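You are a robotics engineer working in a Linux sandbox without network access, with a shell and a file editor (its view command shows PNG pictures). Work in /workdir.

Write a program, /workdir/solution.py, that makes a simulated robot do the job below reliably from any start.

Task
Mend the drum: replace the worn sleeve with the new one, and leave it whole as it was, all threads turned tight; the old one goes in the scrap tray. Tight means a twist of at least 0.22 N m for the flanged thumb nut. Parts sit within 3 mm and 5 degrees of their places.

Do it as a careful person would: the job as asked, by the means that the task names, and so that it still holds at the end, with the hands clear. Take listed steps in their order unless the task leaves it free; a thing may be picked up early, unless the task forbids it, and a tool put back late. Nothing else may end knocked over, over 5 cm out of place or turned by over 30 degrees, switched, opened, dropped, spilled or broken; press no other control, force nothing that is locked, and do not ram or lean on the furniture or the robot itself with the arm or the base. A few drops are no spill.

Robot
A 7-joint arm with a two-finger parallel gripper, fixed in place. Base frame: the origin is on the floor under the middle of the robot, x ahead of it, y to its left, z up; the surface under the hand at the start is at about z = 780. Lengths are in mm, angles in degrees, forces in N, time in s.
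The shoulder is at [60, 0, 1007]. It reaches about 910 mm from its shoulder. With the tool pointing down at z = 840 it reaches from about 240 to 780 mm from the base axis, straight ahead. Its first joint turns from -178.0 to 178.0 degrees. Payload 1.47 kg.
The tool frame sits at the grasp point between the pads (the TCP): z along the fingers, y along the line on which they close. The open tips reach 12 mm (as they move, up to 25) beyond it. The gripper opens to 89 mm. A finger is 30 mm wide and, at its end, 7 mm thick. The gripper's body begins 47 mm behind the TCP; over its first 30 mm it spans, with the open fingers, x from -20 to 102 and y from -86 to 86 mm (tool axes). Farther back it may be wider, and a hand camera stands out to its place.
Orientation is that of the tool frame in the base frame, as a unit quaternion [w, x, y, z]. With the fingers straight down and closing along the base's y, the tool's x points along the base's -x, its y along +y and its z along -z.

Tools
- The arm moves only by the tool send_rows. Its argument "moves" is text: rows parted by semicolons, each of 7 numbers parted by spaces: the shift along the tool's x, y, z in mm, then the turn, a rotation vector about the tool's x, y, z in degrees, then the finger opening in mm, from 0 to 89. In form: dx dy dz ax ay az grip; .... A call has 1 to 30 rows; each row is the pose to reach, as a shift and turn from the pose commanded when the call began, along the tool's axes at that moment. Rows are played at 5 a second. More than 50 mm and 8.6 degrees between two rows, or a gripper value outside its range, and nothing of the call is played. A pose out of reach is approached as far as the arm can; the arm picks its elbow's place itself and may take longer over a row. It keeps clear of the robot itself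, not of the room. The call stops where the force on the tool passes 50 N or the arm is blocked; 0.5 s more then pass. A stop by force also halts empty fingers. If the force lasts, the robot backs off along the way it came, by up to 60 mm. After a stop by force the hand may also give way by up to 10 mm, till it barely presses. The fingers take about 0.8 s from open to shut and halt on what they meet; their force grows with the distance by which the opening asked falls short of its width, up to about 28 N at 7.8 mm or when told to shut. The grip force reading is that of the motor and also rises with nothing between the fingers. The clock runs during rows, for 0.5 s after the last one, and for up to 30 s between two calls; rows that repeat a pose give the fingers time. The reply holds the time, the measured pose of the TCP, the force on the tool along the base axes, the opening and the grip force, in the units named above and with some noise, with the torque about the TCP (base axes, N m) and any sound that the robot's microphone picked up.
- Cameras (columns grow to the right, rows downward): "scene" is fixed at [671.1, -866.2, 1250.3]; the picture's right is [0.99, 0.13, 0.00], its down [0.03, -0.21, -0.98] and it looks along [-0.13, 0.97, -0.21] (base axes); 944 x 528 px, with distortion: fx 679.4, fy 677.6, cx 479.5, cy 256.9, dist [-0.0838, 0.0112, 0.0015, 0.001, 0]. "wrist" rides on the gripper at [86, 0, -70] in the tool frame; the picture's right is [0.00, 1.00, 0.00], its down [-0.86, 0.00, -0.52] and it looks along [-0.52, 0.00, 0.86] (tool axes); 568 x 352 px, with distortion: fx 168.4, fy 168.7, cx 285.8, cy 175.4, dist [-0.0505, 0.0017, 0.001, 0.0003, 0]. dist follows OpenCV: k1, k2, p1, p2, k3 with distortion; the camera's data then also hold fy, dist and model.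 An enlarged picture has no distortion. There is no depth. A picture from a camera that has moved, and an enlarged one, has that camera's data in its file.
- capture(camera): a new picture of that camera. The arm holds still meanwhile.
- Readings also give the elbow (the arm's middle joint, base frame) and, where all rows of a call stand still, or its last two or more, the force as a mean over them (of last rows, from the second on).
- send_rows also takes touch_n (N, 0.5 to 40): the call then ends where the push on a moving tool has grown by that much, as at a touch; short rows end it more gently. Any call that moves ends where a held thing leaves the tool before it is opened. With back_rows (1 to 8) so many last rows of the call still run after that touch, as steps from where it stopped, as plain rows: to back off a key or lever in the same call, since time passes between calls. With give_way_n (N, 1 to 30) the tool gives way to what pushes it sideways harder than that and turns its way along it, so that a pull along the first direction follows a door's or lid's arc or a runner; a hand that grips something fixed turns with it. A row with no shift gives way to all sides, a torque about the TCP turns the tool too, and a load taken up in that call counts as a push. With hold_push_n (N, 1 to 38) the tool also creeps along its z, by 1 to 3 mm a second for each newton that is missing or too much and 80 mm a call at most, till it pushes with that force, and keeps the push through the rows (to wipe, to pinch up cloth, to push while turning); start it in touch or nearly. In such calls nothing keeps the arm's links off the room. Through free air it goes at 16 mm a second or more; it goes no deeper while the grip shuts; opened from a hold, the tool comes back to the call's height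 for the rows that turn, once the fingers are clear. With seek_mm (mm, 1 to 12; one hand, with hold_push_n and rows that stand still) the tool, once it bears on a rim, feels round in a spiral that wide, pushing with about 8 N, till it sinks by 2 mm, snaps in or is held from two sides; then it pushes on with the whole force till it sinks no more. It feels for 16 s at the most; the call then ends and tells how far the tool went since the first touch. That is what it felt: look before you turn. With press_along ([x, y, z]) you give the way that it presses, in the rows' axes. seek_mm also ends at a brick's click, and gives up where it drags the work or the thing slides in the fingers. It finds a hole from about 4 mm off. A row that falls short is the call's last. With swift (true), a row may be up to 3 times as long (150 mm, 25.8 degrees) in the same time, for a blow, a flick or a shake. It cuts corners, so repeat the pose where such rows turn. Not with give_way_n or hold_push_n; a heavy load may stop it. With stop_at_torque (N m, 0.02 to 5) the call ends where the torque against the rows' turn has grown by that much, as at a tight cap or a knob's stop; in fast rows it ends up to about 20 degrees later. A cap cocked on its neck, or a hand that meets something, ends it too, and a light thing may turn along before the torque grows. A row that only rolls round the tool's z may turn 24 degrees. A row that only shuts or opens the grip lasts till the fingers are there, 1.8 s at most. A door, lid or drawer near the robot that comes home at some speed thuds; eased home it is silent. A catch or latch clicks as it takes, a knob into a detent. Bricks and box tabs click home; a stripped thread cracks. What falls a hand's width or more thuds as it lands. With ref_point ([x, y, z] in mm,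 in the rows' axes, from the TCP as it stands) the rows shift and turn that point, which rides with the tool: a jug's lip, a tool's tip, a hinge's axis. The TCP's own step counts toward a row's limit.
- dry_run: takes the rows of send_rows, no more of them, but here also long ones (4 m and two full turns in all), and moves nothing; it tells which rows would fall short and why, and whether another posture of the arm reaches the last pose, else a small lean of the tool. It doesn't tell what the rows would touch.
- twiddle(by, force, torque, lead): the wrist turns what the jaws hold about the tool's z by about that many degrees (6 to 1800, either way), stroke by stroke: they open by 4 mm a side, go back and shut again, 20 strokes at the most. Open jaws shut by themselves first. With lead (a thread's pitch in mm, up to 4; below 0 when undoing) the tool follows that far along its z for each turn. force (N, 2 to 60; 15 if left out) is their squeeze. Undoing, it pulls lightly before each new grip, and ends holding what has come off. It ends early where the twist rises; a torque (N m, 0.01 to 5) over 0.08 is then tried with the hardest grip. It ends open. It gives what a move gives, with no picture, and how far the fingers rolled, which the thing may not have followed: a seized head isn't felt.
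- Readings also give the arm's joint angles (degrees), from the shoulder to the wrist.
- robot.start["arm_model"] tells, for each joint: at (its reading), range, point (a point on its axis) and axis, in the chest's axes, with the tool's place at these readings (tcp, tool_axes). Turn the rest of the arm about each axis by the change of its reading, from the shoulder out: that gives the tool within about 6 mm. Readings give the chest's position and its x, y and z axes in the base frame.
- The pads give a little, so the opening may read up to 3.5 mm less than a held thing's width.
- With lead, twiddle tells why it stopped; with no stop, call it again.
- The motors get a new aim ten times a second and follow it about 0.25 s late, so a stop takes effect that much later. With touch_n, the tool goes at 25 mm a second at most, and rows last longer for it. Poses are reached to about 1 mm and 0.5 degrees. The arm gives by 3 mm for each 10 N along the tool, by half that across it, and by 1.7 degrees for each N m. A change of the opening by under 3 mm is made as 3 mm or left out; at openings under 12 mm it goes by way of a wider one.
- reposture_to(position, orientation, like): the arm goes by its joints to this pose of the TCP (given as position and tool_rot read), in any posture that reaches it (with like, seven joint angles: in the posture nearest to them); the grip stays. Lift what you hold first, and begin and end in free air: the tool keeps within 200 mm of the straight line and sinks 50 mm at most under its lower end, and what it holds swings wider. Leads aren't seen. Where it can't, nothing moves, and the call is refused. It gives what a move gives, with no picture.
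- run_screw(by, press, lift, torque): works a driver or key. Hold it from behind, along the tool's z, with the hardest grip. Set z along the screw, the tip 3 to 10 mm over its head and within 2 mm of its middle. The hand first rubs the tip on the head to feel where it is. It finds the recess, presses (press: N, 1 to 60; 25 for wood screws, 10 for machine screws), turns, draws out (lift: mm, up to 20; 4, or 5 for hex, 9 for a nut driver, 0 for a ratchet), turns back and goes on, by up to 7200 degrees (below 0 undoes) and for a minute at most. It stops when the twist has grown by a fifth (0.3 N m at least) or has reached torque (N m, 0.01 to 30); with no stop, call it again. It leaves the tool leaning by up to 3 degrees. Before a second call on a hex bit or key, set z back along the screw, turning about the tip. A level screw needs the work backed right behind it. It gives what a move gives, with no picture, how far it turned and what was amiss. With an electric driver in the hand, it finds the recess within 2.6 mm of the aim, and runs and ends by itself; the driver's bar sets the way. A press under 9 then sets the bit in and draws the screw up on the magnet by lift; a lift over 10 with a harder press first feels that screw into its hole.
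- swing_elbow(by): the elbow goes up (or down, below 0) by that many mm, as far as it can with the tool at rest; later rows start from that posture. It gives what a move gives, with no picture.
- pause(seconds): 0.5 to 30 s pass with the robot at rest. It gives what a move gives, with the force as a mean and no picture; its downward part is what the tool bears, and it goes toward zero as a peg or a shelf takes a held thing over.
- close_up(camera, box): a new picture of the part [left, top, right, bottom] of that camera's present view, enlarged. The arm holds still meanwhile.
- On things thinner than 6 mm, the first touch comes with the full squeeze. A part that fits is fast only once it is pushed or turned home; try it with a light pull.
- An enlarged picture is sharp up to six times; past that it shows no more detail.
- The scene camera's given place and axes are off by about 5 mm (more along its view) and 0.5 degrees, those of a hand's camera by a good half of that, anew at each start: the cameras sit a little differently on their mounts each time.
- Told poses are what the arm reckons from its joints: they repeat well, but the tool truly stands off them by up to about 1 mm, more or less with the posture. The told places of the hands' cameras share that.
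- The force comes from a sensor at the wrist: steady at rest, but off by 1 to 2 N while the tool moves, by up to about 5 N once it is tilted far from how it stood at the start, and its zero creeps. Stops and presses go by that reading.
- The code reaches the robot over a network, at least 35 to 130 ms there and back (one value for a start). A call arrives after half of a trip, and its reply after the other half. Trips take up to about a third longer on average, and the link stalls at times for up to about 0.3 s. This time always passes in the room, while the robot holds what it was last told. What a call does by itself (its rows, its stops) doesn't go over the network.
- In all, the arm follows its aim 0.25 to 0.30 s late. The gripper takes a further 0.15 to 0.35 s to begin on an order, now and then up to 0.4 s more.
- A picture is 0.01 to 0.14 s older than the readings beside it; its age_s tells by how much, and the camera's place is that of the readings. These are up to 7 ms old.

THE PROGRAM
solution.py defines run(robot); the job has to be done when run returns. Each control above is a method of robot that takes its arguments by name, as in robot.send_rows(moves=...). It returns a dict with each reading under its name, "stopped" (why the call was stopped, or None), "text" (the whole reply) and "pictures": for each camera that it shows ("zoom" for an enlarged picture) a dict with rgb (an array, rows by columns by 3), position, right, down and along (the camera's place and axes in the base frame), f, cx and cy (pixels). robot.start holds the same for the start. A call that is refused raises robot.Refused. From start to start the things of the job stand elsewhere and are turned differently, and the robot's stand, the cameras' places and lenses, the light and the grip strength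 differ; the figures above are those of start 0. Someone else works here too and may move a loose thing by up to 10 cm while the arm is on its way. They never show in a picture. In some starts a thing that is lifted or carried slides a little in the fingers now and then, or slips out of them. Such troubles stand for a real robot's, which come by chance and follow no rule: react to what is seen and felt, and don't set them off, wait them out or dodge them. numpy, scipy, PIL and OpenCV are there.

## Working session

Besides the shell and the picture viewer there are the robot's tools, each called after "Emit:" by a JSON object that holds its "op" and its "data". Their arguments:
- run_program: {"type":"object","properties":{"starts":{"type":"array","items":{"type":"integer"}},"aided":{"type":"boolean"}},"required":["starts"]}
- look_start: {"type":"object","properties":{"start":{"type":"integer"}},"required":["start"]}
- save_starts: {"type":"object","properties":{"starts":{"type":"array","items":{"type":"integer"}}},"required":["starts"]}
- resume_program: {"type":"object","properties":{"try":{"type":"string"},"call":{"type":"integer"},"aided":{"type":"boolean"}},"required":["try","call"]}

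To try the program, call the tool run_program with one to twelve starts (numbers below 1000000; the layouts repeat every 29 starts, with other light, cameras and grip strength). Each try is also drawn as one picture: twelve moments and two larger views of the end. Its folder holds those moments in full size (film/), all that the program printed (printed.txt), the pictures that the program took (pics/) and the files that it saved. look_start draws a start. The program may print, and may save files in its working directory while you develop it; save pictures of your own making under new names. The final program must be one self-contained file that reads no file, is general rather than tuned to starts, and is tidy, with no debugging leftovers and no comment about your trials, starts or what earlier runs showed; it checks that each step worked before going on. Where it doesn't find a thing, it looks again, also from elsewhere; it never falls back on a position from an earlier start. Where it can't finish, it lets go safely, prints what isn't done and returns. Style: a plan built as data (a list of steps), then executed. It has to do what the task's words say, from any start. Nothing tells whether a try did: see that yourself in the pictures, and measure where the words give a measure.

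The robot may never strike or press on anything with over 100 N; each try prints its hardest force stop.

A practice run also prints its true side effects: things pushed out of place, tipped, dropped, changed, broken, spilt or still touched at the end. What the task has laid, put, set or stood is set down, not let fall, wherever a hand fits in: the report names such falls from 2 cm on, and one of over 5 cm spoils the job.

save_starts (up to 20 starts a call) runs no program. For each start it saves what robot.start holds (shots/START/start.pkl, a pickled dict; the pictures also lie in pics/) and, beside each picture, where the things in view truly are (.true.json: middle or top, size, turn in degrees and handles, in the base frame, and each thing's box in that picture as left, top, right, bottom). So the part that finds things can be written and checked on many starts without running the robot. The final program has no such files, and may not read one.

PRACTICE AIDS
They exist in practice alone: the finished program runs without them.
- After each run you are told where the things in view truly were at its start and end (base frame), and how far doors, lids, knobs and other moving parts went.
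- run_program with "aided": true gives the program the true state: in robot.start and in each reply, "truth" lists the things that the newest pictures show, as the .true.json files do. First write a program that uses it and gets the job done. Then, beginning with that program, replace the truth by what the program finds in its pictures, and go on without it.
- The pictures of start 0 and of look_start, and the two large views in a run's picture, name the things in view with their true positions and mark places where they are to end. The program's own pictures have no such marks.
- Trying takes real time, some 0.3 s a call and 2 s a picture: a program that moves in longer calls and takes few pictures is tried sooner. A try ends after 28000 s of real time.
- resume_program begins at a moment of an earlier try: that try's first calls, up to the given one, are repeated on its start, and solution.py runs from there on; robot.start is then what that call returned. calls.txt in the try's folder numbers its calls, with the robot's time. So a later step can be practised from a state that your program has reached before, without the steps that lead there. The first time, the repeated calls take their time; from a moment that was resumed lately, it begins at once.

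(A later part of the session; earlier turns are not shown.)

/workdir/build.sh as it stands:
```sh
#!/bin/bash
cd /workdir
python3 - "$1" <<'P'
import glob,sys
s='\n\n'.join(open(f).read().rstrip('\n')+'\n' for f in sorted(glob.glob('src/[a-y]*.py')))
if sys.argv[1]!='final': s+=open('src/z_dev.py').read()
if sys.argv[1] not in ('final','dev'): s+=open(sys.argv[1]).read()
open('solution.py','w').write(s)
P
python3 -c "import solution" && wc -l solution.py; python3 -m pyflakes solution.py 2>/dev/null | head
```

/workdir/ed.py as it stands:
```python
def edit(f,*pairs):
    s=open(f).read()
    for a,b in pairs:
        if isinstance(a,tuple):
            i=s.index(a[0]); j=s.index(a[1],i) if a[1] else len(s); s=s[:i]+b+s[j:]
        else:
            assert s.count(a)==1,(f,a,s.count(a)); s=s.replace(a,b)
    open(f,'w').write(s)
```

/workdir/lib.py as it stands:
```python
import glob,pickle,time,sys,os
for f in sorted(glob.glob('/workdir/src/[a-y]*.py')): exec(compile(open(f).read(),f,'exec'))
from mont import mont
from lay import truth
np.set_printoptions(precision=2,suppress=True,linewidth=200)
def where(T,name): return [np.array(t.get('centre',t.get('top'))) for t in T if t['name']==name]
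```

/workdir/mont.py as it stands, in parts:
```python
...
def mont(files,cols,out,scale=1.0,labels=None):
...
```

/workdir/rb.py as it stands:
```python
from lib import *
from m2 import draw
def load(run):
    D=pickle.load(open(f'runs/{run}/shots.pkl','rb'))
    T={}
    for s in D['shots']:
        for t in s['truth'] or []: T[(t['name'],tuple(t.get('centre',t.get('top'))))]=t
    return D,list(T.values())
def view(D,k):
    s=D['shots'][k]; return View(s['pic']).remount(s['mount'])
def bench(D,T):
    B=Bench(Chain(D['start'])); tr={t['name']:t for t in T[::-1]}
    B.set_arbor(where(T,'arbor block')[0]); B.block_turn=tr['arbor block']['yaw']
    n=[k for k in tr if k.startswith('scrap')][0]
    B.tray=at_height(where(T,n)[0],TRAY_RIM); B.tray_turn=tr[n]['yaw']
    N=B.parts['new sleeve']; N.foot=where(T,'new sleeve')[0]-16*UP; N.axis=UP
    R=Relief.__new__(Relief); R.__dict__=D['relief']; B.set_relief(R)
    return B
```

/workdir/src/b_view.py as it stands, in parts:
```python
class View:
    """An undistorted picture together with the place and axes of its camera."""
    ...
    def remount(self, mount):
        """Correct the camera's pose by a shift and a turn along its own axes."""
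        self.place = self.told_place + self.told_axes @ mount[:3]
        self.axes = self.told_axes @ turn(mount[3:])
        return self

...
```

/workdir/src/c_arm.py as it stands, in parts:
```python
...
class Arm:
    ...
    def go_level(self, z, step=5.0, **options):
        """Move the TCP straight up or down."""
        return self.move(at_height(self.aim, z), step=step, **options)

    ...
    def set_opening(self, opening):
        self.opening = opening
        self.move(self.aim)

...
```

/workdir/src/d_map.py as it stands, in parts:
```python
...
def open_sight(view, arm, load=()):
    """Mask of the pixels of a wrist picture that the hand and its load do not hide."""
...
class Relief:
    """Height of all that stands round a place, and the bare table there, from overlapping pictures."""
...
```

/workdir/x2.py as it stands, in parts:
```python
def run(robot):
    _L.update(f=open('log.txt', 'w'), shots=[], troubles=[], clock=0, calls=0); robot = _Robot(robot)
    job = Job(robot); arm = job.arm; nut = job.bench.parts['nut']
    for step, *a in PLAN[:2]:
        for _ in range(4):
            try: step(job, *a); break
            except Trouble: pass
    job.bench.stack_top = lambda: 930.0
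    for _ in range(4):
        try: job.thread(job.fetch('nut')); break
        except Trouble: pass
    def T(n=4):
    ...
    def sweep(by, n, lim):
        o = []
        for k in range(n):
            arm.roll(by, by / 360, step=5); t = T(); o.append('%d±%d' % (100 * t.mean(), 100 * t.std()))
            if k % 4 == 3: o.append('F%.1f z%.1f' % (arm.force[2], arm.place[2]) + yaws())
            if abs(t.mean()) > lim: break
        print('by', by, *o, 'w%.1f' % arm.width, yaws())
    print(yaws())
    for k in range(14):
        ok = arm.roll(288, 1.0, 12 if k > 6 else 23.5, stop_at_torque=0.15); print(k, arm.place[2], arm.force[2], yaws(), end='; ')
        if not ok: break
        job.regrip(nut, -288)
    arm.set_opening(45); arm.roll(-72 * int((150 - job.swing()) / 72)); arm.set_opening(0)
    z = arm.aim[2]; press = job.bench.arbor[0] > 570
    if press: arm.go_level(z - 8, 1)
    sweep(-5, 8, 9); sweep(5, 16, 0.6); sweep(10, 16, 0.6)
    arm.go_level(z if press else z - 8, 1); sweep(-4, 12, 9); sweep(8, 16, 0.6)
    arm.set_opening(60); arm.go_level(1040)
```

Emit:
{"op": "run_program", "data": {"starts": [0,11,2,4], "aided": true}}

```text
start 0: the program ran to its end; ended at 488 s after 444 calls; force stops 0; side effects: none; picture: runs/019_start0/film.png
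truly, at the start (base frame, mm): arbor block middle [596.0, 297.0, 867.0], turned -47.0 degrees; new sleeve middle [718.0, 167.0, 796.0], turned -43.0 degrees; spacer ring middle [596.0, 297.0, 848.0], turned -47.0 degrees; blue sleeve middle [596.0, 297.0, 870.0], turned -47.0 degrees; spacer ring middle [596.0, 297.0, 892.0], turned -47.0 degrees; yellow sleeve middle [596.0, 297.0, 914.0], turned -47.0 degrees; flanged thumb nut middle [596.0, 297.0, 940.0], turned -47.0 degrees; worn sleeve middle [596.0, 297.0, 826.0], turned -47.0 degrees; scrap top [452.0, 398.0, 784.0], turned -63.0 degrees
truly, at the end (base frame, mm): arbor block middle [596.0, 297.0, 867.0], turned -48.0 degrees; new sleeve middle [718.0, 167.0, 796.0], turned -43.0 degrees; spacer ring middle [596.0, 297.0, 848.0], turned -48.0 degrees; blue sleeve middle [596.0, 297.0, 870.0], turned -48.0 degrees; spacer ring middle [595.0, 296.0, 892.0], turned -48.0 degrees; yellow sleeve middle [595.0, 296.0, 914.0], turned -48.0 degrees; flanged thumb nut middle [596.0, 297.0, 940.0], turned 145.0 degrees; worn sleeve middle [596.0, 297.0, 826.0], turned -48.0 degrees; scrap top [452.0, 398.0, 784.0], turned -63.0 degrees; wooden holder middle [509.0, 141.0, 859.0], turned -45.0 degrees; leaflet middle [768.0, 391.0, 913.0], turned -43.0 degrees; scrap tray middle [452.0, 398.0, 797.0], turned -63.0 degrees
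(b0 n-18 937.0)
0 966.8 -1.5 (b0 n-90 936.0); 1 965.8 0.3 (b0 n-162 935.0); 2 964.7 0.0 (b0 n127 934.0); 3 964.2 -0.1 (b0 n45 933.0); 4 962.9 0.1 (b0 n-28 932.0); 5 962.0 -0.1 (b0 n-98 931.0); 6 961.3 0.1 (b0 n-180 930.0); 7 960.5 0.0 (b0 n-15 930.0); by -5 -4±0 -4±0 -2±0 -2±1 F8.9 z960.0(b0 n-35 930.0) -3±1 -3±0 -3±0 -3±0 F9.1 z959.7(b0 n-55 930.0) w34.0 (b0 n-55 930.0)
by 5 3±0 1±1 2±1 1±1 F9.0 z959.4(b0 n-36 930.0) 0±1 1±1 2±0 2±1 F9.2 z958.7(b0 n-17 930.0) 2±0 2±1 2±1 3±0 F7.9 z958.5(b0 n4 930.0) 1±1 2±1 2±1 3±0 F8.0 z958.4(b0 n24 930.0) w33.5 (b0 n24 930.0)
by 10 2±0 2±1 2±0 1±1 F8.6 z958.0(b0 n64 930.0) 0±2 -2±1 1±2 3±0 F8.6 z957.9(b0 n104 929.0) 2±2 1±2 1±1 2±1 F8.3 z958.2(b0 n143 929.0) 1±2 3±1 20±1 -3±1 F7.6 z959.1(b0 n168 929.0) w32.0 (b0 n168 929.0)
by -4 -38±7 -30±6 -25±7 -16±8 F0.2 z960.0(b0 n168 930.0) -19±2 0±6 5±6 5±6 F-3.4 z960.0(b0 n168 929.0) 15±7 20±5 -51±2 -46±5 F-3.7 z960.1(b0 n168 929.0) w32.5 (b0 n168 929.0)
by 8 42±9 41±6 23±7 16±3 F-3.2 z959.8(b0 n168 930.0) -4±9 -14±3 47±7 36±5 F-4.2 z959.9(b0 n168 929.0) 18±6 2±5 -6±7 -3±4 F-3.6 z959.9(b0 n168 929.0) 43±4 31±3 18±3 0±4 F-4.2 z959.8(b1 n167 929.0) w33.5 (b1 n167 929.0)

start 11: the program ran to its end; ended at 518 s after 452 calls; force stops 0; side effects: none; picture: runs/019_start11/film.png
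truly, at the start (base frame, mm): arbor block middle [700.0, 72.0, 867.0], turned 3.0 degrees; new sleeve middle [788.0, 95.0, 796.0], turned -7.0 degrees; spacer ring middle [700.0, 72.0, 848.0], turned 3.0 degrees; blue sleeve middle [700.0, 72.0, 870.0], turned 3.0 degrees; spacer ring middle [700.0, 72.0, 892.0], turned 3.0 degrees; yellow sleeve middle [700.0, 72.0, 914.0], turned 3.0 degrees; flanged thumb nut middle [700.0, 72.0, 940.0], turned 3.0 degrees; worn sleeve middle [700.0, 72.0, 826.0], turned 3.0 degrees; scrap top [391.0, -8.0, 784.0], turned -19.0 degrees; wooden holder middle [610.0, -90.0, 859.0], turned 0.0 degrees; scrap tray middle [391.0, -8.0, 797.0], turned -19.0 degrees
truly, at the end (base frame, mm): arbor block middle [700.0, 71.0, 867.0], turned 3.0 degrees; new sleeve middle [788.0, 95.0, 796.0], turned -7.0 degrees; spacer ring middle [700.0, 71.0, 848.0], turned 3.0 degrees; blue sleeve middle [700.0, 71.0, 870.0], turned 3.0 degrees; spacer ring middle [700.0, 71.0, 892.0], turned 3.0 degrees; yellow sleeve middle [700.0, 71.0, 914.0], turned 3.0 degrees; flanged thumb nut middle [700.0, 71.0, 940.0], turned 168.0 degrees; worn sleeve middle [700.0, 71.0, 826.0], turned 3.0 degrees; wooden holder middle [610.0, -90.0, 859.0], turned 0.0 degrees; leaflet middle [581.0, 255.0, 913.0], turned 2.0 degrees; wooden holder middle [1050.0, -5.0, 859.0], turned 102.0 degrees; scrap tray middle [391.0, -8.0, 797.0], turned -19.0 degrees; wooden holder middle [1063.0, 105.0, 859.0], turned 95.0 degrees; wooden holder middle [1066.0, -111.0, 859.0], turned 97.0 degrees
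(b0 n-1 937.0)
0 966.9 -2.0 (b0 n-72 936.0); 1 966.0 -0.3 (b0 n-152 935.0); 2 964.9 -0.4 (b0 n135 934.0); 3 964.0 -0.3 (b0 n64 933.0); 4 963.0 -0.5 (b0 n-17 932.0); 5 961.9 -0.2 (b0 n-90 931.0); 6 960.6 -0.3 (b0 n-161 930.0); 7 960.5 -0.2 (b0 n4 930.0); by -5 -3±0 -3±0 -4±0 -2±0 F10.4 z960.5(b0 n-18 930.0) -2±0 -1±1 -2±1 -3±1 F10.0 z960.2(b0 n-39 930.0) w32.6 (b0 n-39 930.0)
by 5 2±1 1±2 1±2 1±1 F8.6 z960.1(b0 n-20 930.0) 1±1 -1±1 2±1 4±0 F8.9 z960.0(b0 n-5 930.0) 3±0 3±1 3±1 2±1 F9.2 z960.0(b0 n15 930.0) 2±2 2±0 4±0 1±1 F8.8 z959.9(b0 n35 930.0) w31.4 (b0 n35 930.0)
by 10 2±1 4±1 4±1 3±1 F9.5 z959.9(b0 n75 930.0) 3±0 3±0 2±1 2±1 F10.0 z959.6(b0 n115 929.0) 1±2 3±0 2±2 0±3 F9.5 z959.6(b0 n155 929.0) 2±1 2±1 3±0 3±2 F9.2 z959.2(b0 n-165 929.0) w31.1 (b0 n-165 929.0)
by -4 -49±9 -46±4 -41±6 -33±5 F0.0 z960.0(b0 n-165 930.0) -24±5 -15±9 -5±3 -5±7 F-1.1 z960.5(b0 n-166 930.0) 4±8 13±8 17±11 -59±6 F-2.6 z960.7(b0 n-166 929.0) w31.4 (b0 n-166 929.0)
by 8 54±6 37±7 27±7 13±5 F-2.8 z960.2(b0 n-166 929.0) 3±3 8±9 44±8 32±8 F-2.5 z960.5(b0 n-166 929.0) 20±11 5±5 -2±6 58±5 F-3.3 z960.5(b0 n-165 929.0) 45±4 36±5 16±7 2±4 F-1.7 z960.5(b0 n-165 930.0) w33.3 (b0 n-165 930.0)

start 2: the program ran to its end; ended at 494 s after 443 calls; force stops 0; side effects: none; picture: runs/019_start2/film.png
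truly, at the start (base frame, mm): arbor block middle [448.0, -382.0, 867.0], turned -141.0 degrees; new sleeve middle [261.0, -532.0, 796.0], turned -129.0 degrees; spacer ring middle [448.0, -382.0, 848.0], turned -141.0 degrees; blue sleeve middle [448.0, -382.0, 870.0], turned -141.0 degrees; spacer ring middle [448.0, -382.0, 892.0], turned -141.0 degrees; yellow sleeve middle [448.0, -382.0, 914.0], turned -141.0 degrees; flanged thumb nut middle [448.0, -382.0, 940.0], turned -141.0 degrees; worn sleeve middle [448.0, -382.0, 826.0], turned -141.0 degrees; scrap top [565.0, -274.0, 784.0], turned -133.0 degrees
truly, at the end (base frame, mm): arbor block middle [448.0, -382.0, 867.0], turned -141.0 degrees; new sleeve middle [261.0, -532.0, 796.0], turned -129.0 degrees; spacer ring middle [448.0, -382.0, 848.0], turned -142.0 degrees; blue sleeve middle [448.0, -382.0, 870.0], turned -142.0 degrees; spacer ring middle [447.0, -382.0, 892.0], turned -142.0 degrees; yellow sleeve middle [447.0, -382.0, 914.0], turned -142.0 degrees; flanged thumb nut middle [448.0, -382.0, 940.0], turned 124.0 degrees; worn sleeve middle [448.0, -382.0, 826.0], turned -141.0 degrees; scrap top [565.0, -274.0, 784.0], turned -133.0 degrees; leaflet middle [562.0, -534.0, 913.0], turned -135.0 degrees; wooden holder middle [283.0, -297.0, 859.0], turned -135.0 degrees; scrap tray middle [565.0, -274.0, 797.0], turned -133.0 degrees; long plinth middle [756.0, -586.0, 860.0], turned -116.0 degrees; long plinth middle [753.0, -589.0, 828.0], turned -118.0 degrees; long plinth middle [750.0, -592.0, 796.0], turned -117.0 degrees
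(b0 n6 937.0)
0 966.9 -0.5 (b0 n-66 936.0); 1 966.1 -0.1 (b0 n-138 935.0); 2 964.9 0.3 (b0 n151 934.0); 3 963.8 0.3 (b0 n69 933.0); 4 963.2 -0.2 (b0 n-3 932.0); 5 962.2 0.1 (b0 n-75 931.0); 6 960.8 0.3 (b0 n-155 930.0); 7 960.3 0.2 (b0 n6 930.0); by -5 -5±4 -6±1 -3±3 -2±3 F-0.0 z960.3(b0 n-14 930.0) 2±4 2±2 -1±2 0±2 F0.1 z960.4(b0 n-34 930.0) w33.8 (b0 n-34 930.0)
by 5 1±2 3±2 2±3 1±2 F0.2 z960.3(b0 n-14 930.0) 0±3 5±2 0±4 4±4 F-0.1 z960.0(b0 n2 930.0) 9±3 -2±6 -12±4 9±8 F-0.0 z960.5(b0 n3 930.0) 12±6 21±7 30±8 35±11 F-0.1 z960.6(b0 n21 930.0) w31.5 (b0 n21 930.0)
by 10 42±6 24±4 7±5 -13±8 F-0.3 z960.4(b0 n25 930.0) 48±8 28±4 15±8 1±2 F-0.1 z960.2(b0 n25 930.0) -20±10 42±4 26±5 9±3 F-0.1 z960.2(b0 n26 930.0) -6±3 50±7 32±3 17±5 F-0.3 z960.1(b0 n26 930.0) w33.8 (b0 n26 930.0)
by -4 -2±1 -3±1 -4±0 -4±0 F8.6 z959.8(b0 n10 930.0) -1±2 -4±0 -2±0 0±2 F7.6 z959.4(b0 n-13 930.0) -1±1 -3±0 -3±1 -2±2 F7.1 z959.3(b0 n-30 930.0) w33.4 (b0 n-30 930.0)
by 8 0±3 1±0 0±2 -1±3 F7.3 z958.7(b0 n0 930.0) 0±3 1±1 2±1 0±1 F7.1 z958.5(b0 n31 930.0) 0±3 1±0 4±1 3±0 F6.3 z958.6(b0 n63 930.0) 1±1 0±1 0±4 2±1 F6.2 z958.5(b0 n95 930.0) w33.1 (b0 n95 930.0)

start 4: the program ran to its end; ended at 491 s after 444 calls; force stops 0; side effects: none; picture: runs/019_start4/film.png
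truly, at the start (base frame, mm): arbor block middle [552.0, 19.0, 867.0], turned -61.0 degrees; new sleeve middle [665.0, -3.0, 796.0], turned -105.0 degrees; spacer ring middle [552.0, 19.0, 848.0], turned -61.0 degrees; blue sleeve middle [552.0, 19.0, 870.0], turned -61.0 degrees; spacer ring middle [552.0, 19.0, 892.0], turned -61.0 degrees; yellow sleeve middle [552.0, 19.0, 914.0], turned -61.0 degrees; flanged thumb nut middle [552.0, 19.0, 940.0], turned -61.0 degrees; worn sleeve middle [552.0, 19.0, 826.0], turned -61.0 degrees; scrap top [618.0, 397.0, 784.0], turned -98.0 degrees; wooden holder middle [510.0, 190.0, 859.0], turned -90.0 degrees
truly, at the end (base frame, mm): arbor block middle [553.0, 19.0, 867.0], turned -62.0 degrees; new sleeve middle [665.0, -3.0, 796.0], turned -105.0 degrees; spacer ring middle [553.0, 19.0, 848.0], turned -62.0 degrees; blue sleeve middle [553.0, 19.0, 870.0], turned -62.0 degrees; spacer ring middle [553.0, 19.0, 892.0], turned -62.0 degrees; yellow sleeve middle [553.0, 19.0, 914.0], turned -63.0 degrees; flanged thumb nut middle [553.0, 19.0, 940.0], turned 101.0 degrees; worn sleeve middle [553.0, 19.0, 826.0], turned -62.0 degrees; scrap top [618.0, 397.0, 784.0], turned -98.0 degrees; wooden holder middle [510.0, 190.0, 859.0], turned -90.0 degrees; wooden holder middle [595.0, -250.0, 859.0], turned 12.0 degrees; wooden holder middle [489.0, -266.0, 859.0], turned 7.0 degrees; wooden holder middle [705.0, -263.0, 859.0], turned 5.0 degrees; leaflet middle [857.0, 210.0, 913.0], turned -89.0 degrees; wooden holder middle [613.0, -352.0, 859.0], turned -80.0 degrees; wooden holder middle [506.0, -368.0, 859.0], turned -84.0 degrees
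(b0 n23 937.0)
0 966.7 -2.2 (b0 n-49 936.0); 1 965.9 0.3 (b0 n-121 935.0); 2 965.3 0.1 (b0 n167 934.0); 3 964.1 0.1 (b0 n96 933.0); 4 963.2 0.1 (b0 n24 932.0); 5 962.0 -0.1 (b0 n-48 931.0); 6 961.1 0.0 (b0 n-121 930.0); 7 960.0 0.2 (b0 n41 930.0); by -5 -6±5 -5±4 20±1 -7±7 F-0.1 z960.0(b0 n40 930.0) -1±3 -3±1 -3±2 1±1 F0.2 z960.1(b0 n20 930.0) w31.2 (b0 n20 930.0)
by 5 2±1 0±1 -1±1 6±6 F0.3 z960.0(b0 n41 930.0) 6±1 3±5 6±7 15±3 F-0.0 z960.0(b0 n60 930.0) 6±10 13±6 32±22 46±10 F-0.1 z959.9(b0 n77 930.0) 39±8 30±10 33±7 28±6 F0.3 z959.8(b0 n83 930.0) w33.5 (b0 n83 930.0)
by 10 10±7 14±11 17±4 5±0 F-0.9 z959.8(b0 n108 930.0) -9±4 14±3 16±10 44±13 F-0.7 z960.0(b0 n134 929.0) 25±10 37±11 41±4 26±4 F-0.1 z959.9(b0 n153 929.0) 3±5 -16±9 40±8 28±5 F-0.4 z959.6(b1 n153 929.0) w33.5 (b1 n153 929.0)
by -4 -3±1 -5±1 -4±0 -3±1 F5.3 z959.3(b1 n138 929.0) -2±1 -5±0 -3±0 -5±0 F5.2 z959.4(b1 n124 929.0) -2±1 -2±1 -3±0 -1±1 F3.9 z959.3(b1 n109 930.0) w33.3 (b1 n109 930.0)
by 8 4±1 5±0 5±0 5±0 F3.3 z959.1(b1 n141 929.0) 7±0 6±1 4±0 3±0 F4.3 z958.7(b1 n174 929.0) 4±0 5±1 16±0 27±4 F3.6 z958.1(b1 n-163 929.0) 19±2 7±0 2±1 50±1 F5.2 z958.5(b1 n-163 929.0) w32.5 (b1 n-162 929.0)
```

```bash
cd /workdir && python3 - <<'E'
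from ed import edit
edit('x2.py',("PLAN[:2]","PLAN[:4]"),(("    z = arm.aim[2]; press","    arm.set_opening(60)"),"""    z = arm.aim[2]; press = job.bench.arbor[0] > 500
    arm.go_level(z - 8 if press else z + 6, 1)
    sweep(-5, 8, 9); sweep(5, 12, 0.7); sweep(10, 16, 0.7)
    arm.go_level(z, 1); sweep(-4, 12, 9); sweep(8, 8, 0.7)
"""))
E
./build.sh x2.py
```

```text
1369 solution.py
```

Emit:
{"op": "run_program", "data": {"starts": [2,4], "aided": true}}

```text
start 2: the program ran to its end; ended at 542 s after 427 calls; force stops 0; side effects: none; picture: runs/020_start2/film.png
truly, at the start (base frame, mm): arbor block middle [448.0, -382.0, 867.0], turned -141.0 degrees; new sleeve middle [261.0, -532.0, 796.0], turned -129.0 degrees; spacer ring middle [448.0, -382.0, 848.0], turned -141.0 degrees; blue sleeve middle [448.0, -382.0, 870.0], turned -141.0 degrees; spacer ring middle [448.0, -382.0, 892.0], turned -141.0 degrees; yellow sleeve middle [448.0, -382.0, 914.0], turned -141.0 degrees; flanged thumb nut middle [448.0, -382.0, 940.0], turned -141.0 degrees; worn sleeve middle [448.0, -382.0, 826.0], turned -141.0 degrees; scrap top [565.0, -274.0, 784.0], turned -133.0 degrees
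truly, at the end (base frame, mm): arbor block middle [452.0, -371.0, 867.0], turned -162.0 degrees; new sleeve middle [261.0, -532.0, 796.0], turned -129.0 degrees; spacer ring middle [452.0, -371.0, 848.0], turned -162.0 degrees; blue sleeve middle [452.0, -371.0, 870.0], turned -162.0 degrees; spacer ring middle [452.0, -371.0, 892.0], turned -162.0 degrees; yellow sleeve middle [428.0, -202.0, 796.0], turned -30.0 degrees; flanged thumb nut middle [452.0, -371.0, 940.0], turned -59.0 degrees; worn sleeve middle [452.0, -371.0, 826.0], turned -162.0 degrees; scrap top [565.0, -274.0, 784.0], turned -133.0 degrees; leaflet middle [562.0, -534.0, 913.0], turned -135.0 degrees; wooden holder middle [283.0, -297.0, 859.0], turned -135.0 degrees; scrap tray middle [565.0, -274.0, 797.0], turned -133.0 degrees; long plinth middle [756.0, -586.0, 860.0], turned -116.0 degrees; long plinth middle [753.0, -589.0, 828.0], turned -118.0 degrees; long plinth middle [750.0, -592.0, 796.0], turned -117.0 degrees
(b0 n-105 937.0)
0 967.2 -2.9 (b0 n-177 936.0); 1 966.5 -0.3 (b0 n116 935.0); 2 965.4 0.1 (b0 n44 934.0); 3 964.6 0.1 (b0 n-19 933.0); 4 963.6 0.0 (b0 n-91 932.0); 5 963.0 1.5 (b0 n-154 931.0); 6 962.0 -0.1 (b0 n135 930.0); 7 961.0 0.0 (b0 n-107 930.0); by -5 -12±1 0±1 15±1 -28±0 F-13.1 z960.8(b0 n-110 930.0) -21±1 -16±1 -12±0 -6±0 F-11.9 z960.9(b0 n-130 930.0) w31.2 (b0 n-130 930.0)
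by 5 10±1 15±1 21±0 26±1 F-11.8 z960.8(b0 n-111 930.0) 27±0 54±1 45±2 42±2 F-15.9 z960.6(b1 n-103 930.0) 35±2 27±0 12±0 0±0 F-16.4 z960.4(b1 n-103 930.0) w33.1 (b1 n-103 930.0)
by 10 -17±1 49±3 31±1 12±3 F-16.1 z960.6(b4 n-103 930.0) 4±1 9±2 55±1 38±1 F-14.5 z960.7(b9 n-103 930.0) 21±1 6±0 18±0 50±2 F-15.0 z960.8(b15 n-103 930.0) 34±2 25±1 6±1 -5±0 F-12.9 z961.4(b15 n-103 930.0) w31.5 (b15 n-103 930.0)
by -4 -22±1 -23±1 -19±0 -17±0 F-2.1 z960.9(b15 n-119 930.0) -10±0 -7±0 0±3 -4±0 F-3.3 z960.8(b15 n-135 930.0) -3±0 -4±0 -3±0 -4±0 F-4.0 z960.9(b15 n-152 930.0) w31.5 (b15 n-152 930.0)
by 8 4±0 3±0 8±0 17±0 F-1.7 z960.9(b15 n-120 930.0) 27±0 30±1 42±1 43±1 F0.3 z961.3(b21 n-103 930.0) w32.7 (b21 n-103 930.0)

start 4: the program ran to its end; ended at 583 s after 454 calls; force stops 0; side effects: none; picture: runs/020_start4/film.png
truly, at the start (base frame, mm): arbor block middle [552.0, 19.0, 867.0], turned -61.0 degrees; new sleeve middle [665.0, -3.0, 796.0], turned -105.0 degrees; spacer ring middle [552.0, 19.0, 848.0], turned -61.0 degrees; blue sleeve middle [552.0, 19.0, 870.0], turned -61.0 degrees; spacer ring middle [552.0, 19.0, 892.0], turned -61.0 degrees; yellow sleeve middle [552.0, 19.0, 914.0], turned -61.0 degrees; flanged thumb nut middle [552.0, 19.0, 940.0], turned -61.0 degrees; worn sleeve middle [552.0, 19.0, 826.0], turned -61.0 degrees; scrap top [618.0, 397.0, 784.0], turned -98.0 degrees; wooden holder middle [510.0, 190.0, 859.0], turned -90.0 degrees
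truly, at the end (base frame, mm): arbor block middle [552.0, 20.0, 867.0], turned -62.0 degrees; new sleeve middle [665.0, -3.0, 796.0], turned -105.0 degrees; spacer ring middle [552.0, 20.0, 848.0], turned -62.0 degrees; blue sleeve middle [552.0, 20.0, 870.0], turned -62.0 degrees; spacer ring middle [552.0, 20.0, 892.0], turned -61.0 degrees; yellow sleeve middle [658.0, -76.0, 796.0], turned 124.0 degrees; flanged thumb nut middle [552.0, 20.0, 940.0], turned -73.0 degrees; worn sleeve middle [552.0, 20.0, 826.0], turned -62.0 degrees; scrap top [618.0, 397.0, 784.0], turned -98.0 degrees; wooden holder middle [510.0, 190.0, 859.0], turned -90.0 degrees; wooden holder middle [595.0, -250.0, 859.0], turned 12.0 degrees; wooden holder middle [489.0, -266.0, 859.0], turned 7.0 degrees; wooden holder middle [705.0, -263.0, 859.0], turned 5.0 degrees; leaflet middle [857.0, 210.0, 913.0], turned -89.0 degrees; wooden holder middle [613.0, -352.0, 859.0], turned -80.0 degrees; wooden holder middle [506.0, -368.0, 859.0], turned -84.0 degrees
(b0 n10 937.0)
0 967.0 -2.4 (b0 n-63 936.0); 1 966.9 0.2 (b0 n-134 935.0); 2 965.1 0.0 (b0 n148 934.0); 3 964.4 0.0 (b0 n76 933.0); 4 964.0 0.2 (b0 n5 932.0); 5 963.1 0.3 (b0 n-77 931.0); 6 961.6 0.1 (b0 n-149 930.0); 7 960.7 0.2 (b0 n8 930.0); by -5 -26±1 -20±1 -16±0 -7±1 F11.3 z959.8(b0 n-12 930.0) -3±0 -2±0 -3±0 -4±0 F11.2 z959.4(b0 n-36 930.0) w32.5 (b0 n-36 930.0)
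by 5 1±1 1±0 2±0 3±0 F11.1 z959.3(b0 n-16 930.0) 8±1 13±1 13±1 15±1 F11.1 z959.1(b0 n1 930.0) 25±0 28±0 59±2 55±2 F10.5 z959.2(b0 n12 930.0) w32.5 (b0 n12 930.0)
by 10 40±0 33±1 12±1 60±2 F11.9 z959.4(b0 n12 930.0) 43±0 28±1 10±0 -5±1 F10.5 z959.3(b1 n11 930.0) 53±1 38±3 19±0 5±1 F9.1 z958.7(b1 n11 930.0) 61±2 45±2 29±2 24±1 F7.6 z958.5(b1 n11 930.0) w33.5 (b1 n11 930.0)
by -4 -28±1 -26±1 -23±0 -18±0 F-0.8 z958.6(b1 n-4 930.0) -13±1 -8±0 -5±0 -3±0 F-0.7 z958.7(b1 n-20 930.0) -4±0 -4±0 -3±0 -2±0 F-0.4 z958.9(b0 n-36 930.0) w33.3 (b0 n-36 930.0)
by 8 3±0 2±0 4±0 13±1 F0.1 z958.9(b0 n-6 930.0) 12±0 3±0 24±1 61±1 F-4.8 z960.5(b1 n11 930.0) w31.7 (b1 n11 930.0)
```

```bash
cd /workdir && cat m2.py h2.py; cat > p2.py <<'E'
from rb import *
import resource
from types import SimpleNamespace as N
ims=[]
for run in ('011_start9','011_start4'):
  D,T=load(run)
  S=[s for s in D['shots'] if s['tag'].startswith('survey')][:14]
  V=[View(s['pic']).remount(s['mount']) for s in S]
  for v,s in zip(V,S): v.sight=open_sight(v,N(**s))
  B=bench(D,T)
  pairs=[pair for arc in (V[:7],V[7:]) for way in (1,-1) for pair in itertools.pairwise(arc[::way])]
  for m in (3,0,2):
    cv2.STEREO_SGBM_MODE_HH4=m
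    t0=time.process_time(); R=Relief(pairs,B.arbor); print(m,time.process_time()-t0)
    im=cv2.applyColorMap(np.clip(R.height*0.9,0,255).astype(np.uint8),cv2.COLORMAP_TURBO); im[R.table&(R.height<20)]=200
    ims.append(cv2.resize(im,None,fx=2,fy=2,interpolation=0))
cv2.imwrite('v/p2.png',np.vstack([np.hstack(ims[:3]),np.hstack(ims[3:])]))
E
python3 p2.py
```

```text
from lib import *
from types import SimpleNamespace as NS
def load(f):
    D=pickle.load(open(f,'rb')); V=[]
    for v in D['views']:
        w=View(v['pic']); w.sight=open_sight(w,NS(width=89,axes=v['axes'],place=v['place'])); w.tag=v['tag']; V.append(w)
    T={}
    for v in D['views']:
        for t in v['truth']: T[(t['name'],tuple(t.get('centre',t.get('top'))))]=t
    return D,V,list(T.values())
def draw(R,T,k=2):
    im=cv2.applyColorMap(np.clip((R.height+50)/340*255,0,255).astype(np.uint8),cv2.COLORMAP_TURBO); im[R.table&(R.height<18)]=255
    im=cv2.resize(im,None,fx=k,fy=k,interpolation=cv2.INTER_NEAREST)
    for t in T:
        a=np.radians(t['yaw']);M=np.array([[np.cos(a),-np.sin(a)],[np.sin(a),np.cos(a)]])
        P=np.array([[1,1],[1,-1],[-1,-1],[-1,1]])*np.array(t['size'][:2])/2@M.T+t.get('centre',t.get('top'))[:2]
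        cv2.polylines(im,[np.round(((P-R.cells[0,0,:2])/5+.5)*k).astype(np.int32)],True,(0,0,0),1)
    return im
if __name__=='__main__':
  ims=[]
  for f in sorted(glob.glob(f'runs/{sys.argv[1]}_*/survey.pkl')):
    D,V,T=load(f); t=time.time()
    P=[(V[k],V[k+1]) for k in range(13) if k!=6]; P+=[p[::-1] for p in P]
    R=Relief(P,where(T,'arbor block')[0]); print('%.1f'%(time.time()-t),end=' ')
    ims.append(draw(R,T))
  mont(ims,4,'v/a.png',0.9)
from h1 import *
X=data(sys.argv[1:]); P=make_parts(); E={}
for tag,v,n,pl,ax,t,air in X:
    p=P[n]; f,a,sc=locate_in_hand(v,p,pl+ax@GRIP,ax); h=bearing(ax[:,0])
    E.setdefault((n.split()[-1],air),[]).append([*(f+a*p.height/2-t['centre'])@turn(h*UP),abs(np.degrees(np.arcsin(a@toward(h))))-t['tilt'],sc])
for k,e in sorted(E.items()): e=np.array(e); print('  ',k,len(e),'mean',e.mean(0),'sd',e.std(0),'max',np.abs(e-np.median(e,0)).max(0))
3 18.616569656
0 13.354029670000003
2 13.039552237999999
3 17.419679712000004
0 13.149991220000004
2 17.546355988000002
```

View /workdir/v/p2.png

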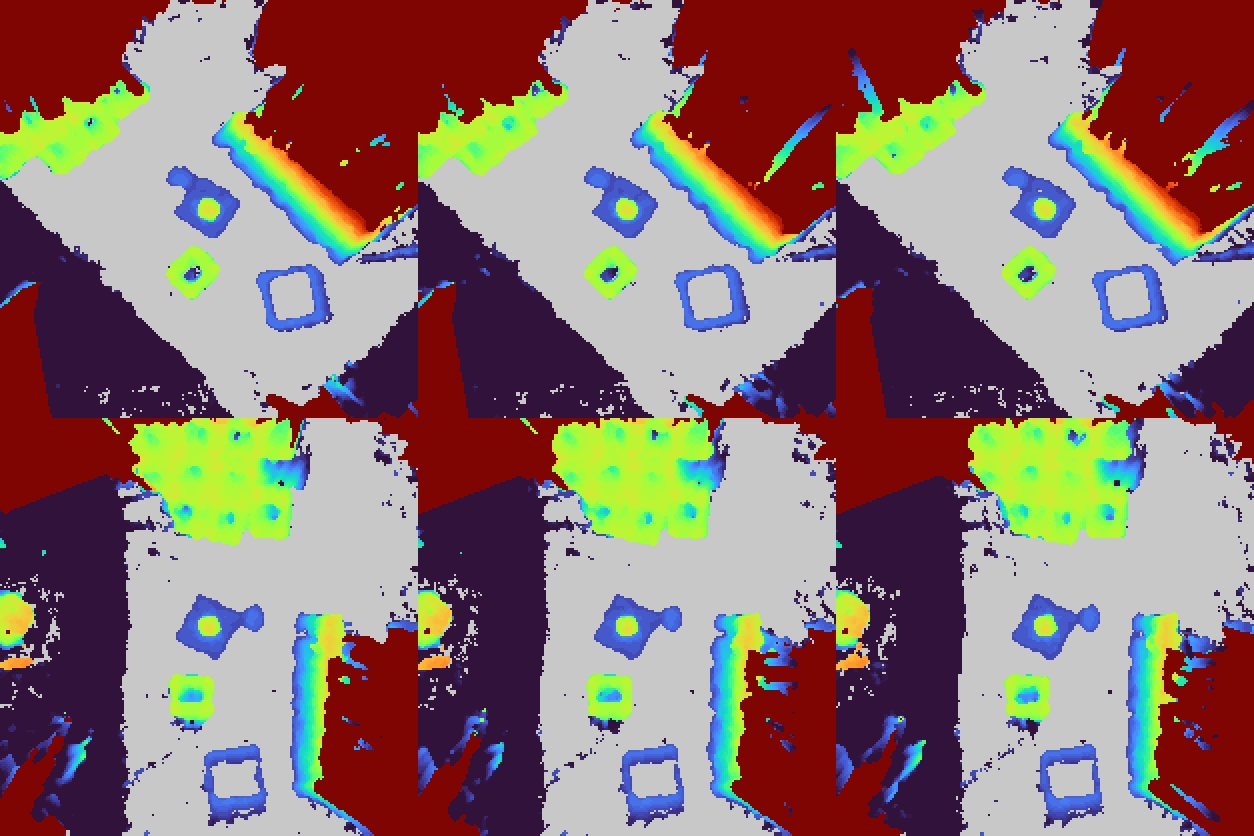

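```bash
cd /workdir && cat mont.py; cat > p3.py <<'E'
from rb import *
ims=[]
for run in ('011_start9','011_start12','011_start2'):
  D,T=load(run); S=D['shots']
  ks=[k for k,s in enumerate(S) if 'search' in s['tag']][:2]+[k for k,s in enumerate(S) if 'scrap' in s['tag']][-2:]
  if len(ks)<4: ks+=[k for k,s in enumerate(S) if s['tag'].endswith('pick_up')][-2:]
  ims+=[S[k]['pic']['rgb'][...,::-1] for k in ks]
mont(ims,4,'v/a.png',0.65)
print([t for t in S[-1]['truth'] if 'nut' in t['name']])
E
python3 p3.py
```

```text
import sys,cv2,numpy as np
def mont(files,cols,out,scale=1.0,labels=None):
    ims=[cv2.imread(f) if isinstance(f,str) else f for f in files]
    ims=[cv2.resize(i,None,fx=scale,fy=scale,interpolation=cv2.INTER_AREA if scale<1 else cv2.INTER_CUBIC) for i in ims]
    h=max(i.shape[0] for i in ims);w=max(i.shape[1] for i in ims)
    rows=(len(ims)+cols-1)//cols
    M=np.zeros((rows*h,cols*w,3),np.uint8)
    for k,i in enumerate(ims):
        i=i.copy()
        if labels: cv2.putText(i,str(labels[k]),(5,18),0,0.6,(0,255,255),2)
        M[k//cols*h:k//cols*h+i.shape[0],k%cols*w:k%cols*w+i.shape[1]]=i
    cv2.imwrite(out,M)
if __name__=='__main__':
    mont(sys.argv[4:],int(sys.argv[2]),sys.argv[1],float(sys.argv[3]),[f.split('/')[-1][:-4] for f in sys.argv[4:]])
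[{'name': 'flanged thumb nut', 'centre': [449.0, -382.0, 985.0], 'size': [42.0, 40.0, 20.0], 'yaw': 45.0, 'tilt': 1, 'foot_top_z': [975.0, 995.0]}]
```

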